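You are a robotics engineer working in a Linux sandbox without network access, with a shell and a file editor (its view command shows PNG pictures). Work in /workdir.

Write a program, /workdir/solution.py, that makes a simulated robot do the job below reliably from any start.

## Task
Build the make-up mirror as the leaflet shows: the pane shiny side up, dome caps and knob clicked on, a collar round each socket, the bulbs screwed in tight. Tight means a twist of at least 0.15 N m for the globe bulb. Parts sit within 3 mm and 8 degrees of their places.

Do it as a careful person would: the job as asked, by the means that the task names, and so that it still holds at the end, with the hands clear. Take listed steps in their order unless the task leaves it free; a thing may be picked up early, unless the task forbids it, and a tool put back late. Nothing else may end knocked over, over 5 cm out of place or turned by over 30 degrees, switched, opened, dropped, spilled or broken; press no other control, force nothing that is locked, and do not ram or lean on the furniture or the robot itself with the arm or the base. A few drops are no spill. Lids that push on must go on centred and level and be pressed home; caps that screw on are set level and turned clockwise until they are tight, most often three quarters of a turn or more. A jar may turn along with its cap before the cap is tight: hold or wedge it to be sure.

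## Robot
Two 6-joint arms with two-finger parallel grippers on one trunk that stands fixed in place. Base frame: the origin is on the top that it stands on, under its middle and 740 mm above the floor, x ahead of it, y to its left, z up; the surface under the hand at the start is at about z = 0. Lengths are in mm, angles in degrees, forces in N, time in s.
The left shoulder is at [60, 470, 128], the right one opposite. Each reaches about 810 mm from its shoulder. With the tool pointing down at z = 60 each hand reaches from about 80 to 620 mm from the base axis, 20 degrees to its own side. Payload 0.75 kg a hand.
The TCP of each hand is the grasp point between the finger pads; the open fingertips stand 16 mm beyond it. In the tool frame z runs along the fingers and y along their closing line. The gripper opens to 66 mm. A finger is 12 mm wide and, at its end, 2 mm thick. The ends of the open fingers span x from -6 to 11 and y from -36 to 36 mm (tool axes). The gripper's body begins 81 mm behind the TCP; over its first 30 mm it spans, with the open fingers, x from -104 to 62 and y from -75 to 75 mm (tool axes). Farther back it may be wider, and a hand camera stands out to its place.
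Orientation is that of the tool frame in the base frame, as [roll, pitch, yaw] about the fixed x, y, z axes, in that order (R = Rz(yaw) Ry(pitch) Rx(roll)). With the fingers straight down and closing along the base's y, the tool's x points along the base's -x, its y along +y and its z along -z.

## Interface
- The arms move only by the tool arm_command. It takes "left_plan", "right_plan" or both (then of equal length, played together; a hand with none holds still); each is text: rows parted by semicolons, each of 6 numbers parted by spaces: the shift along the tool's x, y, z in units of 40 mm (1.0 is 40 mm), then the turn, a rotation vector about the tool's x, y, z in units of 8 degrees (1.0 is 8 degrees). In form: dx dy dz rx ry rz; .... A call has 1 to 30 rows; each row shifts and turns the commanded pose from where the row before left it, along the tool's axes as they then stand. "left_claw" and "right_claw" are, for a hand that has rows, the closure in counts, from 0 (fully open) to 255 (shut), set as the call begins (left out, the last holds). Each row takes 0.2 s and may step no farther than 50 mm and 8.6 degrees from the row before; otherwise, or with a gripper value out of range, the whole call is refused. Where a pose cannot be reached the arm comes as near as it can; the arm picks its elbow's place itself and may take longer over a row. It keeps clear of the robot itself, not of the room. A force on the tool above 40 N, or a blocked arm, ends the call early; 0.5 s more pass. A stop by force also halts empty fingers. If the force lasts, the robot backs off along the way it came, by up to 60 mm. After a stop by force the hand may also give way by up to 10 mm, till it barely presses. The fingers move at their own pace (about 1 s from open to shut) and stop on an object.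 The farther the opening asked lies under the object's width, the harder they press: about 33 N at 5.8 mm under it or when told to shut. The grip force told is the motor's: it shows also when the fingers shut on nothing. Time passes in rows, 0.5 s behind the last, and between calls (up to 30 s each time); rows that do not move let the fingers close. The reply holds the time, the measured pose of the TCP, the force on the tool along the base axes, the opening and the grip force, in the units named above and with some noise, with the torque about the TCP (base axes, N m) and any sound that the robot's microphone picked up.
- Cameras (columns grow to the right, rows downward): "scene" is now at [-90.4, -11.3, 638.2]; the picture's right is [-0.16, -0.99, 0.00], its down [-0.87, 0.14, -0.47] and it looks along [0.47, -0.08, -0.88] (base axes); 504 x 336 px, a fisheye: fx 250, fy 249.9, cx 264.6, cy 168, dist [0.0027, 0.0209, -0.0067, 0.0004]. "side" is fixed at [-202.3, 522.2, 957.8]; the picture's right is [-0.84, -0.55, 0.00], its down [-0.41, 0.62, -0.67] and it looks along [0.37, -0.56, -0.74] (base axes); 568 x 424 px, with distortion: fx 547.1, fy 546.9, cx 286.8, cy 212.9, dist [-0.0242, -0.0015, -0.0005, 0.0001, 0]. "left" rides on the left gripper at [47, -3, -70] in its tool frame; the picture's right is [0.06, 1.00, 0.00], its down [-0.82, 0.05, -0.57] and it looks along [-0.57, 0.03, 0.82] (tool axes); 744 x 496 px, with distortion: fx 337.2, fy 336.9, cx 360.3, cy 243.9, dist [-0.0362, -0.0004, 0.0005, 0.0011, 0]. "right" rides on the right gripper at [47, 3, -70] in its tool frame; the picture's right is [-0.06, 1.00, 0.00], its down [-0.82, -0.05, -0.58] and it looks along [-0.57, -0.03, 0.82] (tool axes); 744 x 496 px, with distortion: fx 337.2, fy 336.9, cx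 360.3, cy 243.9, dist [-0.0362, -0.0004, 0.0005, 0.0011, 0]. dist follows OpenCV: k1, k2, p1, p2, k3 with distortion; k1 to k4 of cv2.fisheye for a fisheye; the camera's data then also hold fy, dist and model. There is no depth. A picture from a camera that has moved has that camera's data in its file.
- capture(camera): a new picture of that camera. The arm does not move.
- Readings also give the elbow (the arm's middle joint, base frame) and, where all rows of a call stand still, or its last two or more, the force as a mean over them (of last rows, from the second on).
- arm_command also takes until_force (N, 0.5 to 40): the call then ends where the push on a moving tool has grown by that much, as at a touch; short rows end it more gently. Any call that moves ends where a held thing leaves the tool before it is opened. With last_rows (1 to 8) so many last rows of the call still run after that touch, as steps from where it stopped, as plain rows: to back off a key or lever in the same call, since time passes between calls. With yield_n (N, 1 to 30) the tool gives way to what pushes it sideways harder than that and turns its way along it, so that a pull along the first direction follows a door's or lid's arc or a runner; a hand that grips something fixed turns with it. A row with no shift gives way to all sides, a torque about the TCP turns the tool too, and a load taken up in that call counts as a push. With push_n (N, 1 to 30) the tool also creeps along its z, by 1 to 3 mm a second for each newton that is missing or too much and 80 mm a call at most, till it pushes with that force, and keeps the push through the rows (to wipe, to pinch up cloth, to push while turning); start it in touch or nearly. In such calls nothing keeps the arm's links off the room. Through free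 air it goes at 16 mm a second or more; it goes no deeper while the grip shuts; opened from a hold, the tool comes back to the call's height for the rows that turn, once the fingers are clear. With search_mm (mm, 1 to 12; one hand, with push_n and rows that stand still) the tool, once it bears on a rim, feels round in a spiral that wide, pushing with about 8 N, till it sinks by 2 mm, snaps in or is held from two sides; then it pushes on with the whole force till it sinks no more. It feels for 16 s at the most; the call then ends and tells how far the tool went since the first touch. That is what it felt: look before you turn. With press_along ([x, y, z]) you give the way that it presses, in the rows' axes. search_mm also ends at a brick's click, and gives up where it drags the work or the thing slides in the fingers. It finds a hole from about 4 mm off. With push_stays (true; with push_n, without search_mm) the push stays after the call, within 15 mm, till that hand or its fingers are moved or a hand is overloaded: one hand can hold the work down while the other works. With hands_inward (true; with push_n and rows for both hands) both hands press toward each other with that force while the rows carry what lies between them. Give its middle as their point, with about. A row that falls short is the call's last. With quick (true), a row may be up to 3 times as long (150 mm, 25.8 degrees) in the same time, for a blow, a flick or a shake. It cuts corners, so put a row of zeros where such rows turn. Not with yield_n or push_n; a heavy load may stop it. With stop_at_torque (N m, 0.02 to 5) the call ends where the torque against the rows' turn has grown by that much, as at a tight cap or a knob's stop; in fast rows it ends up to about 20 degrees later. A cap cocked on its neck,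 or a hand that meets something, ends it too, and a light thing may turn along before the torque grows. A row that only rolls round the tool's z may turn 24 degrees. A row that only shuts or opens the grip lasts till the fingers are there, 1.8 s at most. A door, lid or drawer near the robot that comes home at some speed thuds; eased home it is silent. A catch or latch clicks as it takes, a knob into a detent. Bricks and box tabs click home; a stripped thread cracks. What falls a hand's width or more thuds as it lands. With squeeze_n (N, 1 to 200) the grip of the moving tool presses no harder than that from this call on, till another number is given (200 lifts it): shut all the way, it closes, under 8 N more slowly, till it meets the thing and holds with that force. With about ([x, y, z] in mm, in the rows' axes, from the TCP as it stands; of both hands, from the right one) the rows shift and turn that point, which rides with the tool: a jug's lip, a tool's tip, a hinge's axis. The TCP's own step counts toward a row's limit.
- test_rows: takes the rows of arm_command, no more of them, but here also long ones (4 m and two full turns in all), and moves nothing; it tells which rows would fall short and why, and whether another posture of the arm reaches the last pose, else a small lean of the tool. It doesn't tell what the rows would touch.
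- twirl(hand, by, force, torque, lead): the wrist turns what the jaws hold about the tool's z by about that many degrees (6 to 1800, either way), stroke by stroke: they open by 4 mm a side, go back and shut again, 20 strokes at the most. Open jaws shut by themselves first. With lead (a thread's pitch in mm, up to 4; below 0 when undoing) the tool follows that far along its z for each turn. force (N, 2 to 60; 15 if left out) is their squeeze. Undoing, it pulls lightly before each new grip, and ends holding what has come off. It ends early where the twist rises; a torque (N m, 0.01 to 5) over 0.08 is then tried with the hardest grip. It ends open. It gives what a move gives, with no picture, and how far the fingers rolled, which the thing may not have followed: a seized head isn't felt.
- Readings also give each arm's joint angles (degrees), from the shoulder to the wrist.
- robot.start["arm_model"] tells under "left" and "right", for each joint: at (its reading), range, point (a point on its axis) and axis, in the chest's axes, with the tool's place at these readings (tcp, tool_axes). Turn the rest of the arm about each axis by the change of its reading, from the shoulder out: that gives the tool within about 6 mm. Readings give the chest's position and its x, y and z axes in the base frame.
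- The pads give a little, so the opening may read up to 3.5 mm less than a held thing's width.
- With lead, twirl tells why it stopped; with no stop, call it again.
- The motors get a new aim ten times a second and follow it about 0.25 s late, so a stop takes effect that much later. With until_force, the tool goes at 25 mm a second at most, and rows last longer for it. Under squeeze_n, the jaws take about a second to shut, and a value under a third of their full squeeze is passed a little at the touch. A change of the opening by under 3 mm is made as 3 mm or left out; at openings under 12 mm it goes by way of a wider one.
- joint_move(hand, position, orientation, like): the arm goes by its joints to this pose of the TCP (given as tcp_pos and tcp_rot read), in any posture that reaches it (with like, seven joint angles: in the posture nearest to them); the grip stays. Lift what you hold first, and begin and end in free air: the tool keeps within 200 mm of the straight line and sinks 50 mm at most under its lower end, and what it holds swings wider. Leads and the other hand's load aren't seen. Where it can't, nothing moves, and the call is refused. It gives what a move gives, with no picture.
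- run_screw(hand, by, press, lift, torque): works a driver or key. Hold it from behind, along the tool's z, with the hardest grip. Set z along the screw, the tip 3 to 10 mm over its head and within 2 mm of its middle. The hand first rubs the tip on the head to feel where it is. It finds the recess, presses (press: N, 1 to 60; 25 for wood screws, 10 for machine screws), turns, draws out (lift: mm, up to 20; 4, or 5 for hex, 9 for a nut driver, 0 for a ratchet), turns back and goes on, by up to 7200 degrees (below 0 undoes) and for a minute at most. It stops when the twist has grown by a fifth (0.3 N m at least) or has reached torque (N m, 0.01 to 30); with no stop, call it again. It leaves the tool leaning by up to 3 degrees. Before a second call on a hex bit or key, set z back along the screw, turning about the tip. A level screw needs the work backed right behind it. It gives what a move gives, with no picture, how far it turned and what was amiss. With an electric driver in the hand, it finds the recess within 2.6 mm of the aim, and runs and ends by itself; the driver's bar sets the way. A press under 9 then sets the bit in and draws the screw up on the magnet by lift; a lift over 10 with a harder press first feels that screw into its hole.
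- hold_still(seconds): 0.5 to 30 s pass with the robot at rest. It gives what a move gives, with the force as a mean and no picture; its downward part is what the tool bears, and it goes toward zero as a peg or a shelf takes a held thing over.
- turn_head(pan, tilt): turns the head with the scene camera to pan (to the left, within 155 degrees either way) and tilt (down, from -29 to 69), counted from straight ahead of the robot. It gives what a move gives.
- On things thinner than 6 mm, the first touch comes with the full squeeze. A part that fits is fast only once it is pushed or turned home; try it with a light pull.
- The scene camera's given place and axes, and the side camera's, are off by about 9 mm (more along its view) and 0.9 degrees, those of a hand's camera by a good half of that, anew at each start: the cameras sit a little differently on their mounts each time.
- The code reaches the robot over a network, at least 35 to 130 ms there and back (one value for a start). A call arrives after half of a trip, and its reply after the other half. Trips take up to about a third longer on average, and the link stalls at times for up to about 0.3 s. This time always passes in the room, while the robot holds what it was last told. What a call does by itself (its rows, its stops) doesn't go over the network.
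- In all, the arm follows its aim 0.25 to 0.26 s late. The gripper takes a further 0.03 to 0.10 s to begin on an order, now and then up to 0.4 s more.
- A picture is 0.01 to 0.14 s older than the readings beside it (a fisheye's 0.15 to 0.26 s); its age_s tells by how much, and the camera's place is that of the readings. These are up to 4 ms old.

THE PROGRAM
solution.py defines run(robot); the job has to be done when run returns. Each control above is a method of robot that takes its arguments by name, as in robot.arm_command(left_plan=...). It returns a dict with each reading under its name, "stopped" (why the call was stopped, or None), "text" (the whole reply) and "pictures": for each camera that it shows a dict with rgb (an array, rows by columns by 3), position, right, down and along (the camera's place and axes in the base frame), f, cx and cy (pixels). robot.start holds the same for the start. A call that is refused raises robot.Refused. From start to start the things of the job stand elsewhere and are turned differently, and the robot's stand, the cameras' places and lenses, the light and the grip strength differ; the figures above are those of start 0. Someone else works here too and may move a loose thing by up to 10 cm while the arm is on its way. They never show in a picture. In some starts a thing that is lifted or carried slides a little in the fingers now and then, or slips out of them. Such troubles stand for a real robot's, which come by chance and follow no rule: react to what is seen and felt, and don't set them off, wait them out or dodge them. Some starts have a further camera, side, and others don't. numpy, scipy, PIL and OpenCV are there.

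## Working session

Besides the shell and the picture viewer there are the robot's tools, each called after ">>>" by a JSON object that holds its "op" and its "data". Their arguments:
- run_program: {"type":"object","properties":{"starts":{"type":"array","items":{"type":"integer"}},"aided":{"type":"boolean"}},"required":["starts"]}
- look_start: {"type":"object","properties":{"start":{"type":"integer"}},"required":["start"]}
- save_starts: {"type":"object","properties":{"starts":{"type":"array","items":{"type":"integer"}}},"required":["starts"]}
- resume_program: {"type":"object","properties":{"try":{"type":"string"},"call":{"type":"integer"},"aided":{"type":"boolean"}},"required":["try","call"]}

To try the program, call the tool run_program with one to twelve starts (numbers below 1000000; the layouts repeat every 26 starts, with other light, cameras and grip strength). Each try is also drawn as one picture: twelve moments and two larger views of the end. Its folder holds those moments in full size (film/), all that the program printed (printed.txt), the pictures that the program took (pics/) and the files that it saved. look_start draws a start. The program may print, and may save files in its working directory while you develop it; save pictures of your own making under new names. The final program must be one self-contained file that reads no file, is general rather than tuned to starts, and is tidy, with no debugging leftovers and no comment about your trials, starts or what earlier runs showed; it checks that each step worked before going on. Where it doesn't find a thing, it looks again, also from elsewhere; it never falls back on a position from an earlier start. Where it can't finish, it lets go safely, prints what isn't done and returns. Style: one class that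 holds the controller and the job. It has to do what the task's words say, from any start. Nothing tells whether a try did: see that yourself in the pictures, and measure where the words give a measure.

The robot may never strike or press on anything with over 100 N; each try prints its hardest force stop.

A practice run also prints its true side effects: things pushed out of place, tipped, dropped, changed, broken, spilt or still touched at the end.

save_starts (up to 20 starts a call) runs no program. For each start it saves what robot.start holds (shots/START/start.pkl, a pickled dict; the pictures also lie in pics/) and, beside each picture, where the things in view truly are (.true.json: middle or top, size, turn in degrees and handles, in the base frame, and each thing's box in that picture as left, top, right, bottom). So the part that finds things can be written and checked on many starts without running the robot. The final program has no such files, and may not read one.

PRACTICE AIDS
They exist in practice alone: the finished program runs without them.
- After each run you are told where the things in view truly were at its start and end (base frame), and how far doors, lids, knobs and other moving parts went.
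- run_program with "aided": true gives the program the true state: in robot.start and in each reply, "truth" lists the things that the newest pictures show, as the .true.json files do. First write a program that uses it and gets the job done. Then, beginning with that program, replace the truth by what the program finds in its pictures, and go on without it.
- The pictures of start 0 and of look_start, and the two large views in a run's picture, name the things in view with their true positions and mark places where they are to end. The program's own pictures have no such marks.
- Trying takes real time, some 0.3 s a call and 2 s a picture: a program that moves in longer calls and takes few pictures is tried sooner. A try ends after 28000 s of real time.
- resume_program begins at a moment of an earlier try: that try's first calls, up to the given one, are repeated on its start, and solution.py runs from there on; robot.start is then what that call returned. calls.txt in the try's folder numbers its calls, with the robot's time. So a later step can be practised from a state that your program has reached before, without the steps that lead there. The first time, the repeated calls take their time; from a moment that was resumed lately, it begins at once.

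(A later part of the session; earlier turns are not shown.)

```bash
cd /workdir; wc -l src/*.py; cat build.py; cat src/a_geometry.py
```

```text
   300 src/a_geometry.py
   317 src/b_vision.py
   273 src/c_motion.py
   343 src/d_seeing.py
   320 src/e_parts.py
    86 src/f_bulbs.py
   162 src/g_pane.py
    94 src/z_job.py
  1895 total
import sys,glob
s=''.join(open(f).read() for f in sorted(glob.glob('/workdir/src/*.py')))
open('/workdir/mirror.py','w').write(s)
if sys.argv[1]!='final':
    s+='\n\n'+open('/workdir/dev/tail.py').read()+'\n'+open('/workdir/exp/%s.py'%sys.argv[1]).read()
open('/workdir/solution.py','w').write(s)
"""Builds the make-up mirror: pane, dome caps, knob, socket collars and bulbs, in the leaflet's order.

The arms' readings are some degrees off, so each arm first calibrates itself on pictures of the mirror frame.
Things are then located by fitting their outlines to the hand cameras' pictures, before each grasp and again
in the hand. Poses are 4 x 4 matrices in the base frame; lengths are in mm and angles in degrees.
"""
import itertools
from types import SimpleNamespace as Record

import cv2
import numpy as np
from numpy.linalg import inv, norm

# ---- The things of the job. Round parts have their origin on their axis, with z up when they are fitted. ----

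BOARD_TOP, BORDER_TOP, STANDOFF_TOP, SOCKET_TOP, PIN_TOP, SHAFT_TOP, RACK_TOP, REST_TOP = 32, 35, 48, 50, 62, 47, 24, 30
FRAME_HALF, BOARD_HALF, BORDER_WIDTH = np.array([175, 130]), np.array([163, 118]), 10.6
PANE_HALF, PANE_THICKNESS, RACK_HALF = np.array([85, 90]), 5, np.array([65, 105])
LEAFLET_HALF_WIDTH, LEAFLET_LEAN, LEAFLET_TOP = 210, np.tan(np.radians(30)), 290
HOLES = np.array([(x, y) for x in (-66, 66) for y in (-71, 71)])
PANE_SEAT = np.array([0, 18])
STUDS, SHAFT = HOLES + PANE_SEAT, np.array([0, -98])
SOCKETS = np.array([(x, y) for x in (-130, 130) for y in (80, 0, -80)])
RACK_HOLES = np.array([(x, y) for x in (-37, 37) for y in (-74, 0, 74)])
COLLAR_BORE = 11.9
LYING_LEAN, THREAD_PITCH, THREAD_LENGTH = 74, 2.8, 8.4
TIGHT = 0.3  # N m as read: the 0.15 that is asked, the wrist's friction and a margin
BULB_LENGTH = 57.5  # from the middle of the globe to the end of the base

# outline: convex pieces as (radius, height) rings; entry: height of the origin where the part meets its seat.
CAP = Record(name="dome cap", colour="gold", radius=9, height=16, seats=STUDS, entry=PIN_TOP, seated=53,
             outline=[[(9, 0), (9, 10.8), (7.4, 13), (4, 16)]])
KNOB = Record(name="knob", colour="dark", radius=12, height=18, seats=[SHAFT], entry=SHAFT_TOP, seated=35,
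              outline=[[(12, 0), (12, 17), (11, 18)]])
COLLAR = Record(name="collar", colour="gold", radius=18, height=16, seats=SOCKETS, entry=SOCKET_TOP,
                seated=BOARD_TOP, outline=[[(18, 0), (18, 16)]])
BULB = Record(name="bulb", colour="white", radius=22.5, height=22.5, seats=SOCKETS, entry=SOCKET_TOP + BULB_LENGTH,
              seated=91, outline=[[(18.1, -13.8), (13.7, -27.9)], [(13.7, -27.9), (12.8, -38.4), (11.1, -42.1)],
                                  [(6.5, -42.1), (6.5, -BULB_LENGTH)]])
KINDS = (CAP, KNOB, COLLAR, BULB)

# ---- The robot. Joints: waist, shoulder, elbow, forearm roll, wrist pitch, wrist roll. ----

UPPER_ARM, FOREARM, HAND = np.array([59.55, 0, 300]), 300, 199.8
STRAIGHTEST_ELBOW = 27
JOINT_RANGE = np.array([(-76.5, -70, STRAIGHTEST_ELBOW - 6, -170, 11, -172), (62, 67, 159, 170, 124, 172)])  # left arm
MIRRORED = np.array([-1, 1, 1, -1, 1, -1])
OPEN_WIDTH = 66
FULL_SQUEEZE = 200
RELAY_COST = 3  # what laying a part down on the way adds to the cost of a plan
HOVER = 45  # how far short of a grasp the last look is taken
FINGER_CORNERS = np.array([(8.8, -33.1, 15.7), (-0.95, -32.7, 14.7), (8.8, 33.1, 15.7), (-0.95, 32.7, 14.7)])
# Cuts through a finger, from its tip: z, least and most x, inner and outer face beyond half the opening.
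FINGER_CUTS = [(15.7, -1, 9, 0, 2), (-22, -12, 15, 2.2, 20), (-50, -20, 20, 3.5, 30), (-61, -24, 30, 3, 31),
               (-72, -24, 30, 3, 31)]
# Balls (x, y, z, radius) that cover a finger, with y beyond half the opening, and the rest of the gripper.
FINGER_BALLS = np.array([(1, 1, 13.5, 2.2), (7, 1, 13.5, 2.2), (0, 2, 6, 4), (7, 2, 6, 4), (3, 4, -4, 7.5),
                         (2, 6, -16, 11), (1, 11, -33, 17), (3, 14, -60, 25)])
BODY_BALLS = np.array([(x, y, -95, 21) for x in (-17, 10) for y in (-60, -30, 0, 30, 60)]
                      + [(52, 0, -79, 17), (35, 0, -92, 14), (-45, 0, -130, 22), (-82, 0, -124, 34),
                         (-5, 0, -135, 38), (0, 0, -200, 40)])


# ---- Geometry ----

def spin(axis, angle):
    """Rotation matrices about a coordinate axis."""
    angle = np.radians(angle)
    i, j = (axis + 1) % 3, (axis + 2) % 3
    R = np.zeros(np.shape(angle) + (3, 3))
    R[..., axis, axis] = 1
    R[..., i, i] = R[..., j, j] = np.cos(angle)
    R[..., j, i], R[..., i, j] = np.sin(angle), -np.sin(angle)
    return R


def pose(R=np.eye(3), at=(0, 0, 0)):
    R, at = np.asarray(R, float), np.asarray(at, float)
    M = np.zeros(np.broadcast_shapes(R.shape[:-2], at.shape[:-1]) + (4, 4))
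    M[..., :3, :3], M[..., :3, 3], M[..., 3, 3] = R, at, 1
    return M


def shift(x, y, z):
    return pose(at=(x, y, z))


def lifted(M, height):
    return shift(0, 0, height) @ M


def carry(M, points):
    """Points (or one point) of a body, given the body's pose or poses."""
    points = np.asarray(points, float)
    if points.ndim == 1:
        return M[..., :3, :3] @ points + M[..., :3, 3]
    return points @ np.swapaxes(M[..., :3, :3], -1, -2) + M[..., None, :3, 3]


def twist(v):
    """The pose of a shift and a rotation vector."""
    return pose(cv2.Rodrigues(np.radians(np.asarray(v[3:], float)))[0], v[:3])


def untwist(M):
    w = np.stack([M[..., 2, 1] - M[..., 1, 2], M[..., 0, 2] - M[..., 2, 0], M[..., 1, 0] - M[..., 0, 1]], -1) / 2
    sine = norm(w, axis=-1) + 1e-12
    angle = np.degrees(np.arctan2(sine, (M[..., 0, 0] + M[..., 1, 1] + M[..., 2, 2] - 1) / 2))
    return np.concatenate([M[..., :3, 3], w * (angle / sine)[..., None]], -1)


def unit(v):
    return v / (norm(v, axis=-1, keepdims=True) + 1e-12)


def bearing(v):
    return np.degrees(np.arctan2(v[..., 1], v[..., 0]))


def lean_of(M):
    """The angle between a pose's z axis and the vertical."""
    return np.degrees(np.arccos(np.clip(M[..., 2, 2], -1, 1)))


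def flat(M, height=0):
    return pose(spin(2, bearing(M[:3, 0])), (M[0, 3], M[1, 3], height))


def tool_turn(heading, tilt):
    """The tool with a level closing line: the camera faces the heading and the fingers lean that way by tilt."""
    return spin(2, heading) @ spin(1, 180 - np.asarray(tilt))


def tool_poses(point, offset, headings, tilts):
    """Tool poses that bring the tool's point `offset` to `point`, and the tilt of each."""
    heading, tilt = (a.ravel() for a in np.meshgrid(headings, tilts))
    R = tool_turn(heading, tilt)
    return pose(R, point - R @ np.asarray(offset, float)), tilt


def turn_onto(a, b):
    """The least rotation that brings the direction a onto b."""
    axis = np.cross(a, b)
    return cv2.Rodrigues(unit(axis) * np.arctan2(norm(axis), a @ b))[0]


def placements(grip, point, lean, headings=range(0, 360, 10)):
    """Tool poses that bring a held part's origin to a point with its axis leaning so, the closing line about level."""
    tilts = np.arange(-85, 86)
    off = abs(lean_of(tool_turn(0, tilts) @ grip[:3, :3]) - lean)
    R = tool_turn(0, tilts[(off + 0.1 * abs(tilts)).argmin()])
    axis = R @ grip[:3, 2]
    R = spin(2, np.array(headings)) @ turn_onto(axis, spin(2, bearing(axis)) @ spin(1, lean)[:, 2]) @ R
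    return pose(R, point - R @ grip[:3, 3])


def pane_hold(edge, slew, flip, tilt=0, width=PANE_THICKNESS, depth=28):
    """The tool pose in which the lower finger, `depth` from its tip, lies at a point of the pane's lower edge.

    edge: a pose at that point with x into the pane; slew: the fingers' angle from x; flip: the camera's side.
    """
    along, up = spin(2, slew)[:, 0], np.array([0, 0, flip])
    R = np.stack([np.cross(up, along), up, along], 1)
    return edge @ pose(spin(1, tilt)) @ pose(R, R @ (-4, 0, depth - 16) + (0, 0, width / 2))


def hinged(edge, distance, tilt):
    """An edge of the pane, raised by tilting the pane about a line that far from it."""
    return edge @ pose(spin(1, tilt), (distance, 0, 0)) @ shift(-distance, 0, 0)


def ring(radius, centre, count=32):
    angle = np.arange(count) * 2 * np.pi / count
    return np.asarray(centre, float) + radius * np.stack([np.cos(angle), np.sin(angle), 0 * angle], 1)


def ball(radius, centre):
    rim = ring(radius, (0, 0, 0), 8)
    return centre + np.vstack([rim, rim @ spin(0, 90), rim @ spin(1, 90)])


def solve(misfit, x, steps, scale=np.inf):
    """Gauss-Newton with a unit prior on x; misfits well over `scale` count little."""
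    for _ in range(steps):
        r = misfit(x)
        J = np.stack([(misfit(x + 1e-3 * e) - r) / 1e-3 for e in np.eye(len(x))], 1)
        weighted = J.T / (1 + (r / scale) ** 2)
        x = x - np.linalg.solve(weighted @ J + np.eye(len(x)), weighted @ r + x)
    return x


def cheapest(options):
    return min((option for option in options if np.isfinite(option.cost)), key=lambda option: option.cost, default=None)


def block(M, half, top, rounding=0, bottom=-100, lean=0):
    """An obstacle: an upright rounded box about a pose, which may lean along the pose's x."""
    return M[0, 3], M[1, 3], np.radians(bearing(M[:3, 0])), half[0], half[1], rounding, bottom, top, lean


def post(at, radius, top, lean=0):
    return block(shift(at[0], at[1], 0), (0, 0), top, radius, lean=lean)


def distance_to(blocks, points):
    """The signed distance from each point to the nearest obstacle."""
    x, y, yaw, half_x, half_y, rounding, bottom, top, lean = np.array(blocks, np.float32).T
    points = points.astype(np.float32)
    dx, dy, z = points[..., 0, None] - x, points[..., 1, None] - y, points[..., 2, None]
    a = abs(dx * np.cos(yaw) + dy * np.sin(yaw) - lean * z) - half_x
    b = abs(dy * np.cos(yaw) - dx * np.sin(yaw)) - half_y
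    side = np.sqrt(np.maximum(a, 0) ** 2 + np.maximum(b, 0) ** 2) + np.minimum(np.maximum(a, b), 0) - rounding
    side, over = side / np.sqrt(1 + lean ** 2), np.maximum(z - top, bottom - z)
    return (np.sqrt(np.maximum(side, 0) ** 2 + np.maximum(over, 0) ** 2) + np.minimum(np.maximum(side, over), 0)).min(-1)


def block_points(obstacle):
    """Points on an obstacle's surface whose hull is the obstacle."""
    x, y, yaw, half_x, half_y, rounding, bottom, top, lean = obstacle
    edge = ring(1, (0, 0, 0), 12) @ spin(2, 15)
    edge = rounding * edge + np.sign(edge) * (half_x, half_y, 0)
    edge = np.vstack([edge, (edge + np.roll(edge, 1, 0)) / 2])
    points = np.vstack([edge + (lean * z, 0, z) for z in np.linspace(max(bottom, 0), top, 3)])
    return carry(pose(spin(2, np.degrees(yaw)), (x, y, 0)), points)


def part_blocks(kind, M):
    """A loose or fitted part as obstacles."""
    if kind is BULB:
        balls = [(0, 22.5), (-32, 14), (-52, 8)]
    elif M[2, 2] > 0.9:
        return [post(M[:3, 3], kind.radius, M[2, 3] + kind.height)]
    else:
        balls = [(kind.height / 2, kind.radius + 2)]
    return [post(at, radius, at[2] + radius) for z, radius in balls for at in [carry(M, (0, 0, z))]]


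# ---- Arm model, in axes at the shoulder ----

def forward(q):
    """The tool's pose, the elbow and the wrist for joint angles."""
    q = np.moveaxis(np.asarray(q, float), -1, 0)
    upper = spin(2, q[0]) @ spin(1, q[1])
    fore = upper @ spin(1, q[2] - 90)
    hand = fore @ spin(0, q[3]) @ spin(1, q[4]) @ spin(0, q[5])
    elbow = upper @ UPPER_ARM
    wrist = elbow + FOREARM * fore[..., 0]
    return pose(hand @ spin(1, 90), wrist + HAND * hand[..., 0]), elbow, wrist


def backward(M):
    """Joint angles for tool poses, with the elbow up and the wrist bent forward; NaN where out of reach."""
    wrist = M[..., :3, 3] - HAND * M[..., :3, 2]
    upper, span = norm(UPPER_ARM), norm(wrist, axis=-1)
    crook = np.degrees(np.arctan2(UPPER_ARM[0], UPPER_ARM[2]))
    with np.errstate(invalid="ignore"):
        shoulder = np.degrees(np.arccos(wrist[..., 2] / span)
                              - np.arccos((upper ** 2 + span ** 2 - FOREARM ** 2) / (2 * upper * span))) - crook
        elbow = np.degrees(np.arccos((span ** 2 - upper ** 2 - FOREARM ** 2) / (2 * upper * FOREARM))) + crook
    waist = bearing(wrist)
    W = spin(1, 90 - shoulder - elbow) @ spin(2, -waist) @ M[..., :3, :3] @ spin(1, -90)
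    return np.stack([waist, shoulder, elbow, np.degrees(np.arctan2(W[..., 1, 0], -W[..., 2, 0])),
                     np.degrees(np.arccos(np.clip(W[..., 0, 0], -1, 1))),
                     np.degrees(np.arctan2(W[..., 0, 1], W[..., 0, 2]))], -1)


def joint_lag(q, sense):
    """How far the command has to lead the soft joints, by their load and the sense in which each last moved."""
    tool, elbow, wrist = forward(q)
    hand = carry(tool, (-15, 0, -110))
    outward = spin(2, q[0])[:, 0] / 1000
    on_shoulder = (hand / 2 + (wrist + elbow) / 4) @ outward
    on_elbow = (0.7 * hand + 0.15 * wrist - 0.85 * elbow) @ outward
    forearm = unit(wrist - elbow)
    axes = np.array([forearm, unit(np.cross(forearm, tool[:3, 2]))])
    on_wrist = np.cross(hand - wrist, axes)[:, 2] / 1000
    sag = np.r_[0, 2.7 * on_shoulder, 1.85 * on_elbow, 2.3 * on_wrist, 0]
    return sense * (0.08, 0.15 + 1.35 * on_shoulder, 0.35, 0.12, 0.13, 0.15) - sag


def rows_between(poses):
    """The steps from pose to pose in the units of arm_command, each cut up to fit a row."""
    rows = []
    for start, end in zip(poses, poses[1:]):
        step = untwist(inv(start) @ end)
        count = int(max(norm(step[:3]) / 49, norm(step[3:]) / 8.4)) + 1
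        stops = np.array([twist(step * i / count) for i in range(count + 1)])
        rows += list(untwist(inv(stops[:-1]) @ stops[1:]) / (40, 40, 40, 8, 8, 8))
    return rows


# What the robot's own controller keeps the grippers out of, by its readings.
KEEP_OUT = [post((60, 470), 113, 165), post((60, -470), 113, 165), post((0, 0), 55, 700, lean=-0.03)]


def gripper_balls(width):
    finger = FINGER_BALLS + (0, width / 2, 0, 0)
    return np.vstack([finger, finger * (1, -1, 1, 1), BODY_BALLS])
```

```bash
cd /workdir; cat src/b_vision.py
```

```text
# ---- Pictures ----

def ramp(value, start, end):
    return np.clip((value - start) / (end - start), 0, 1)


def colours(picture):
    """The smoothed picture, its brightness, and how red and how yellow it is."""
    image = cv2.GaussianBlur(picture["rgb"].astype(np.float32), (0, 0), 0.7) + 6
    r, g, b = cv2.split(image)
    return image, (r + g + b) / 3, np.log(r / g), np.log(g / b)


def colour_cast(picture):
    """How far a camera's colours are off, judged by the green table."""
    _, light, red, yellow = colours(picture)
    lit = light > 80
    table = lit & (red < np.percentile(red[lit], 8) + 0.04)
    return float(np.median(red[table])) + 0.145, float(np.median(yellow[table])) - 0.16


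def camera_pose(picture):
    u, _, v = np.linalg.svd(np.array([picture["right"], picture["down"], picture["along"]]).T)
    return pose(u @ v, picture["position"])


def make_view(picture, cast, camera):
    """A picture with its lens, its pose and a soft mask for each colour of the job."""
    image, light, red, yellow = colours(picture)
    red, yellow = red - cast[0], yellow - cast[1]
    pale = ramp(yellow, 0.36, 0.24) * ramp(light, 50, 70)
    green, pink = ramp(red, -0.04, -0.12), ramp(red, 0.14, 0.24) * pale
    known = ((green + pink) * pale)[::4, ::4] > 0.8
    light = light / (np.median((light / (1 + 0.45 * pink))[::4, ::4][known]) if known.sum() > 200 else 140)
    plain = (1 - green) * ramp(red, 0.24, 0.14) * ramp(yellow, 0.6, 0.4)
    masks = dict(green=green, pink=pink, plain=plain, gold=ramp(yellow, 0.4, 0.8) * ramp(red, -0.1, 0.05),
                 wood=ramp(yellow, 0.2, 0.3) * ramp(yellow, 0.8, 0.6) * ramp(red, 0.08, 0.18),
                 white=plain * ramp(light, 0.65, 1.05), bright=np.minimum(light, 2),
                 dark=np.maximum(ramp(light, 0.55, 0.3), ramp(light, 0.85, 0.55) * plain))
    return Record(image=image, masks=masks, pose=camera, hidden=np.zeros(light.shape, np.uint8),
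                  focal=np.array([picture["f"], picture["fy"]]), centre=np.array([picture["cx"], picture["cy"]]),
                  lens=np.array(picture["dist"], float), fisheye=picture["model"] == "fisheye")


def pixels(view, points):
    """Where points in the camera's axes are seen."""
    k = view.lens
    if view.fisheye:
        radius = norm(points[..., :2], axis=-1) + 1e-9
        angle = np.arctan2(radius, points[..., 2])
        bent = angle * np.polyval([k[3], k[2], k[1], k[0], 1], angle ** 2)
        return points[..., :2] * (bent / radius)[..., None] * view.focal + view.centre
    xy = points[..., :2] / np.maximum(points[..., 2:], 1)
    x, y = xy[..., 0], xy[..., 1]
    r2 = np.minimum(x * x + y * y, 4)
    gain = 1 + r2 * (k[0] + r2 * (k[1] + r2 * k[4])) + np.clip(2 * k[2] * y + 2 * k[3] * x, -0.1, 0.1)
    return (xy * gain[..., None] + r2[..., None] * (k[3], k[2])) * view.focal + view.centre


def project(view, points, M=np.eye(4)):
    return pixels(view, carry(inv(view.pose) @ M, points))


def sight(view, pixel):
    """The direction in which a hand camera sees a pixel."""
    K = np.array([[view.focal[0], 0, view.centre[0]], [0, view.focal[1], view.centre[1]], [0, 0, 1]])
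    xy = cv2.undistortPoints(np.array([[pixel]], float), K, view.lens).ravel()
    return view.pose[:3, :3] @ unit(np.r_[xy, 1])


def sample(image, at, outside=None):
    at = np.clip(at, -9999, 9999).astype(np.float32)
    border = dict(borderMode=cv2.BORDER_REPLICATE) if outside is None else dict(borderValue=outside)
    return cv2.remap(image, at[..., 0], at[..., 1], cv2.INTER_LINEAR, **border)


def paint(view, mask, points, margin=0):
    """Fill the outline of a convex body into a mask."""
    seen = carry(inv(view.pose), points)
    seen = seen[seen[:, 2] > 5]
    if len(seen) > 2:
        hull = cv2.convexHull(np.clip(pixels(view, seen), -9999, 9999).round().astype(np.int32))
        cv2.fillConvexPoly(mask, hull, 1)
        if margin:
            cv2.polylines(mask, [hull], True, 1, 2 * margin)


def in_view(view, at):
    return sample(view.hidden, at[None], 1)[0] == 0


def search_from_above(view, image, height, half, yaws, rim=16):
    """The pose of the level rectangle that stands out best in a signed image, and its score (2 at best)."""
    grid = np.stack(np.meshgrid(np.arange(-100, 800, 4.), np.arange(-800, 800, 4.), [height], indexing="ij"), -1)[:, :, 0]
    seen = carry(inv(view.pose), grid)
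    above = sample(image * (view.hidden == 0), pixels(view, seen), 0) * (seen[..., 2] > 20)
    reach = np.arange(-(int(norm(half) + rim) // 4 + 2), int(norm(half) + rim) // 4 + 3) * 4.
    offsets = np.stack(np.meshgrid(reach, reach, indexing="ij"), -1)
    best = (-np.inf, None)
    for yaw in yaws:
        beyond = (abs(offsets @ spin(2, yaw)[:2, :2]) - half).max(-1)
        inside, band, around = beyond < 0, (beyond < 0) & (beyond > -rim), (beyond > 0) & (beyond < rim)
        template = (inside / inside.sum() + band / band.sum()) / 2 - around / around.sum()
        score = cv2.filter2D(above, -1, template.astype(np.float32), borderType=cv2.BORDER_CONSTANT)
        spot = np.unravel_index(score.argmax(), score.shape)
        if score[spot] > best[0]:
            best = (score[spot], pose(spin(2, yaw), grid[spot] * (1, 1, 0)))
    return best[1], best[0]


# ---- Outlines. A trace is (points of a body, points a little along the edge, points off the body, colour). ----

def line_trace(start, end, outward, colour, count=30):
    start, end = np.asarray(start, float), np.asarray(end, float)
    points = start + (np.arange(count)[:, None] + 0.5) / count * (end - start)
    return points, points + 0.1 * unit(end - start), points + 0.1 * np.asarray(outward), colour


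def ring_trace(radius, centre, outward, colour, count=24):
    points = ring(radius, centre, count)
    spoke = 0.1 * unit(points - centre)
    return points, points + np.cross((0, 0, 1), spoke), points + outward * spoke, colour


def some(trace, chosen):
    return trace[0][chosen], trace[1][chosen], trace[2][chosen], trace[3]


def hull_traces(view, M, pieces, shades):
    """The silhouette of a body that is made of convex pieces."""
    seen = [project(view, piece, M) for piece in pieces]
    hulls = [cv2.convexHull(at.astype(np.float32), returnPoints=False)[:, 0] for at in seen]
    traces = []
    for i, (piece, colour) in enumerate(zip(pieces, shades)):
        loop = np.r_[hulls[i], hulls[i][0]]
        length = np.r_[0, np.cumsum(norm(np.diff(seen[i][loop], axis=0), axis=1))] + 1e-9
        stops = np.linspace(0, length[-1], int(np.clip(length[-1] / 2.5, 16, 64)), endpoint=False)
        points, ahead, behind = (np.stack([np.interp((stops + d) % length[-1], length, c) for c in piece[loop].T], 1)
                                 for d in (0, 0.7, -0.7))
        at, free = project(view, points, M), np.ones(len(points), bool)
        for j in set(range(len(pieces))) - {i}:
            corners = seen[j][hulls[j]]
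            normal = unit(np.roll(corners, -1, 0) - corners) @ [[0, -1], [1, 0]]
            free &= (at @ normal.T - (corners * normal).sum(1)).max(1) > 0.3
        away = points + 0.1 * unit(points - piece.mean(0))
        traces.append(some((points, points + ahead - behind, away, colour), free))
    return traces


def part_pieces(view, M, kind):
    pieces = [np.vstack([ring(radius, (0, 0, z)) for radius, z in piece]) for piece in kind.outline]
    if kind is BULB:
        eye = carry(inv(M), view.pose[:3, 3])
        share = min(kind.radius / norm(eye), 0.9)
        facing = spin(2, bearing(eye)) @ spin(1, np.degrees(np.arccos(unit(eye)[2])))
        pieces.insert(0, kind.radius * ring(np.sqrt(1 - share ** 2), (0, 0, share), 48) @ facing.T)
    return pieces


def part_traces(view, M, kind):
    pieces = part_pieces(view, M, kind)
    traces = hull_traces(view, M, pieces, ["white"] * 3 + [None] if kind is BULB else [kind.colour])
    if kind is COLLAR and len(traces[0][0]) > 40:
        eye = carry(inv(M), view.pose[:3, 3])
        near, far = (kind.height, 0) if eye[2] > 0 else (0, kind.height)
        mouth, end = (ring_trace(COLLAR_BORE, np.array([0, 0, z]), -1, "gold", 32) for z in (near, far))
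        through = norm((end[0] + (eye - end[0]) * (near - far) / (eye[2] - far))[:, :2], axis=1) < COLLAR_BORE - 1
        traces += [mouth, some(end, through)]
    return traces


def body_traces(view, M, kind=BULB):
    """The silhouette of a bulb's globe or of another part's body."""
    return hull_traces(view, M, part_pieces(view, M, kind)[:1], [kind.colour])


def rack_traces(view, M):
    box = np.array([(x, y, z) for x in (-1, 1) for y in (-1, 1) for z in (0, RACK_TOP)]) * np.r_[RACK_HALF, 1]
    return hull_traces(view, M, [box], ["wood"]) + [ring_trace(7.5, np.r_[hole, RACK_TOP], -1, None, 8) for hole in RACK_HOLES]


def leaflet_face(across, heights):
    return np.array([(z * LEAFLET_LEAN, y * LEAFLET_HALF_WIDTH, z) for y in across for z in heights])


def leaflet_traces(view, M):
    """The foot of the leaflet and the lower part of its sides."""
    sides = [line_trace(*leaflet_face([side], [10, 130]), (0, side, 0), "plain", 15) for side in (-1, 1)]
    return sides + [line_trace(*leaflet_face([-1, 1], [0]), (-1, 0, 0), "plain", 40)]


def frame_traces(view, M, bare=True):
    """The frame's gold border and sockets, and the standoffs while no pane hides them."""
    eye, traces = carry(inv(M), view.pose[:3, 3]), []
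    for axis, side, (outward, extra) in itertools.product((0, 1), (-1, 1), ((-1, 0), (1, BORDER_WIDTH))):
        across, along = side * np.eye(3)[axis], np.eye(3)[1 - axis] * BOARD_HALF[1 - axis]
        middle = across * (BOARD_HALF[axis] + extra) + (0, 0, BORDER_TOP)
        if (eye - middle) @ across * outward < 0:
            traces.append(line_trace(middle - along, middle + along, across * outward, "gold", 40))
    for socket in SOCKETS:
        top = np.r_[socket, SOCKET_TOP]
        rim = ring_trace(11, top, 1, "white")
        far = ((rim[0] - top) * (eye - rim[0])).sum(1) < 0
        traces += [ring_trace(7.3, top, -1, "bright"), some(rim, far)]
    for stud in STUDS if bare else []:
        standoff = np.vstack([ring(8, np.r_[stud, z]) for z in (BOARD_TOP, STANDOFF_TOP)])
        traces += hull_traces(view, M, [standoff], ["gold"])
    return traces


def pane_traces(view, M):
    """The outline of the pane and of its holes."""
    eye = carry(inv(M), view.pose[:3, 3])
    traces = [ring_trace(4.5, np.r_[hole, PANE_THICKNESS], -1, None, 12) for hole in HOLES]
    for axis, side in itertools.product((0, 1), (-1, 1)):
        across, along = side * np.eye(3)[axis], np.eye(3)[1 - axis] * PANE_HALF[1 - axis]
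        middle = across * PANE_HALF[axis] + (0, 0, PANE_THICKNESS * (eye @ across < PANE_HALF[axis]))
        traces.append(line_trace(middle - along, middle + along, across, "plain"))
    return traces


def find_edges(view, at, normal, colour, reach):
    """Along each normal, the nearest clear edge, by preference one where the colour ends; also whether there is one."""
    steps = np.arange(-reach - 2, reach + 2.01, 0.5)
    line = at[:, None] + normal[:, None] * steps[:, None]
    seen = sample(view.image, line)
    change = norm(seen[:, 5:-3] - seen[:, 3:-5], axis=2)
    steps, score = steps[4:-4], change * (sample(view.hidden, line[:, 4:-4], 1) == 0)
    if colour:
        mask = sample(view.masks[colour], line)
        score = score * np.clip(0.25 + mask[:, :-8] - mask[:, 8:], 0, 1)
    score = score * np.exp(-0.6 * (steps / reach) ** 2)
    row, best = np.arange(len(at)), np.clip(score.argmax(1), 2, len(steps) - 3)
    best = best + np.argmax([change[row, best + d] for d in (-1, 0, 1)], 0) - 1
    before, peak, after = (change[row, best + d] for d in (-1, 0, 1))
    offset = steps[best] + np.clip((before - after) / np.minimum(before - 2 * peak + after, -1e-6), -2, 2) / 4
    return at + normal * offset[:, None], (score.max(1) > 1.5) & (peak >= before) & (peak >= after)


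def fit(view, traces_of, start, spread, reaches, pivot=None):
    """Move a body from `start` until its outline lies on the picture's edges.

    spread: how far it may be off along and about the axes of `pivot` (the base's, at the body, if not given).
    Gives the pose, how many outline points agree and are visible, and the share that agree of those and of all.
    """
    pivot = pose(at=start[:3, 3]) if pivot is None else pivot
    spread, back, x = np.asarray(spread, float), inv(pivot) @ start, np.zeros(6)
    for reach in reaches:
        M, matches, total, visible = pivot @ twist(x * spread) @ back, [], 0, 0
        for points, ahead, away, colour in traces_of(view, M):
            if not len(points):
                continue
            at = project(view, points, M)
            free = in_view(view, at) & (carry(inv(view.pose) @ M, points)[:, 2] > 30)
            total, visible = total + len(at), visible + free.sum()
            if free.any():
                normal = unit(project(view, ahead, M) - at) @ [[0, -1], [1, 0]]
                normal *= np.sign((normal * (project(view, away, M) - at)).sum(1))[:, None]
                found, clear = find_edges(view, at[free], normal[free], colour, reach)
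                matches.append((points[free][clear], found[clear], normal[free][clear]))
        if sum(len(match[0]) for match in matches) < 6:
            return Record(pose=start, count=0, visible=visible, share=0, whole=0)
        points, found, normal = (np.concatenate(column) for column in zip(*matches))

        def misfit(y):
            return ((project(view, points, pivot @ twist(y * spread) @ back) - found) * normal).sum(1)

        x = solve(misfit, x, 3, reach / 4)
        count = (abs(misfit(x)) < np.maximum(0.9, 110 / norm(carry(inv(view.pose) @ M, points), axis=1))).sum()
    return Record(pose=pivot @ twist(x * spread) @ back, count=count, visible=visible, share=count / visible, whole=count / total)


def best_fit(results):
    return max(results, key=lambda seen: seen.count * seen.share, default=Record(count=0, share=0, whole=0))


def overlap(view, M, kind, image):
    """The sum of a signed image over a part's silhouette."""
    hulls = [cv2.convexHull(np.clip(project(view, piece, M), -999, 1999).round().astype(np.int32))
             for piece in part_pieces(view, M, kind)]
    corners = np.vstack(hulls)[:, 0]
    low = np.clip(corners.min(0), 0, np.array(image.shape[::-1]) - 1)
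    patch = image[low[1]:max(corners[:, 1].max(), low[1]) + 1, low[0]:max(corners[:, 0].max(), low[0]) + 1]
    mask = np.zeros(patch.shape, np.uint8)
    for hull in hulls:
        cv2.fillConvexPoly(mask, (hull - low).astype(np.int32), 1)
    return float((patch * mask).sum())


def finger_corners(brightest):
    """The pixels of FINGER_CORNERS, from the brightest that each pixel was in several pictures."""
    large = cv2.resize(brightest, None, fx=3, fy=3, interpolation=cv2.INTER_LINEAR)
    gap = np.median(large[450:900, 960:1260])
    outlines = cv2.findContours((large < (gap + 46) / 2).astype(np.uint8), cv2.RETR_EXTERNAL, cv2.CHAIN_APPROX_NONE)[0]
    fingers = sorted(sorted(outlines, key=cv2.contourArea)[-2:], key=lambda outline: outline[:, 0, 0].mean())
    corners = []
    for outline, inward in zip(fingers, (1, -1)):
        edge = (outline[:, 0] - 1) / 3
        first, second = edge[(edge @ (inward, -1)).argmax()], edge[(edge @ (inward, 0.08)).argmax()]
        a, b, tip = norm(edge - first, axis=1), norm(edge - second, axis=1), norm(first - second)
        lines = []
        for near in (a > 7) & (a < 40) & (b > tip), (a > 3) & (b > 3) & (a + b < tip + 2), (b > 4) & (b < 40) & (a > tip):
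            if near.sum() < 5:
                return None
            dx, dy, x, y = cv2.fitLine(edge[near].astype(np.float32), cv2.DIST_HUBER, 0, 0.01, 0.01).ravel()
            lines.append((dy, -dx, dx * y - dy * x))
        corners += [point[:2] / point[2] for point in (np.cross(lines[0], lines[1]), np.cross(lines[1], lines[2]))]
    return np.array(corners) if len(corners) == 4 else None


def finger_pieces(width):
    """Convex pieces that cover both fingers, in the tool's axes."""
    cuts = [[(x, y + width / 2, z) for x in (low, high) for y in (inner, outer)]
            for z, low, high, inner, outer in FINGER_CUTS]
    return [np.array(a + b) * (1, side, 1) for a, b in zip(cuts, cuts[1:]) for side in (-1, 1)]
```

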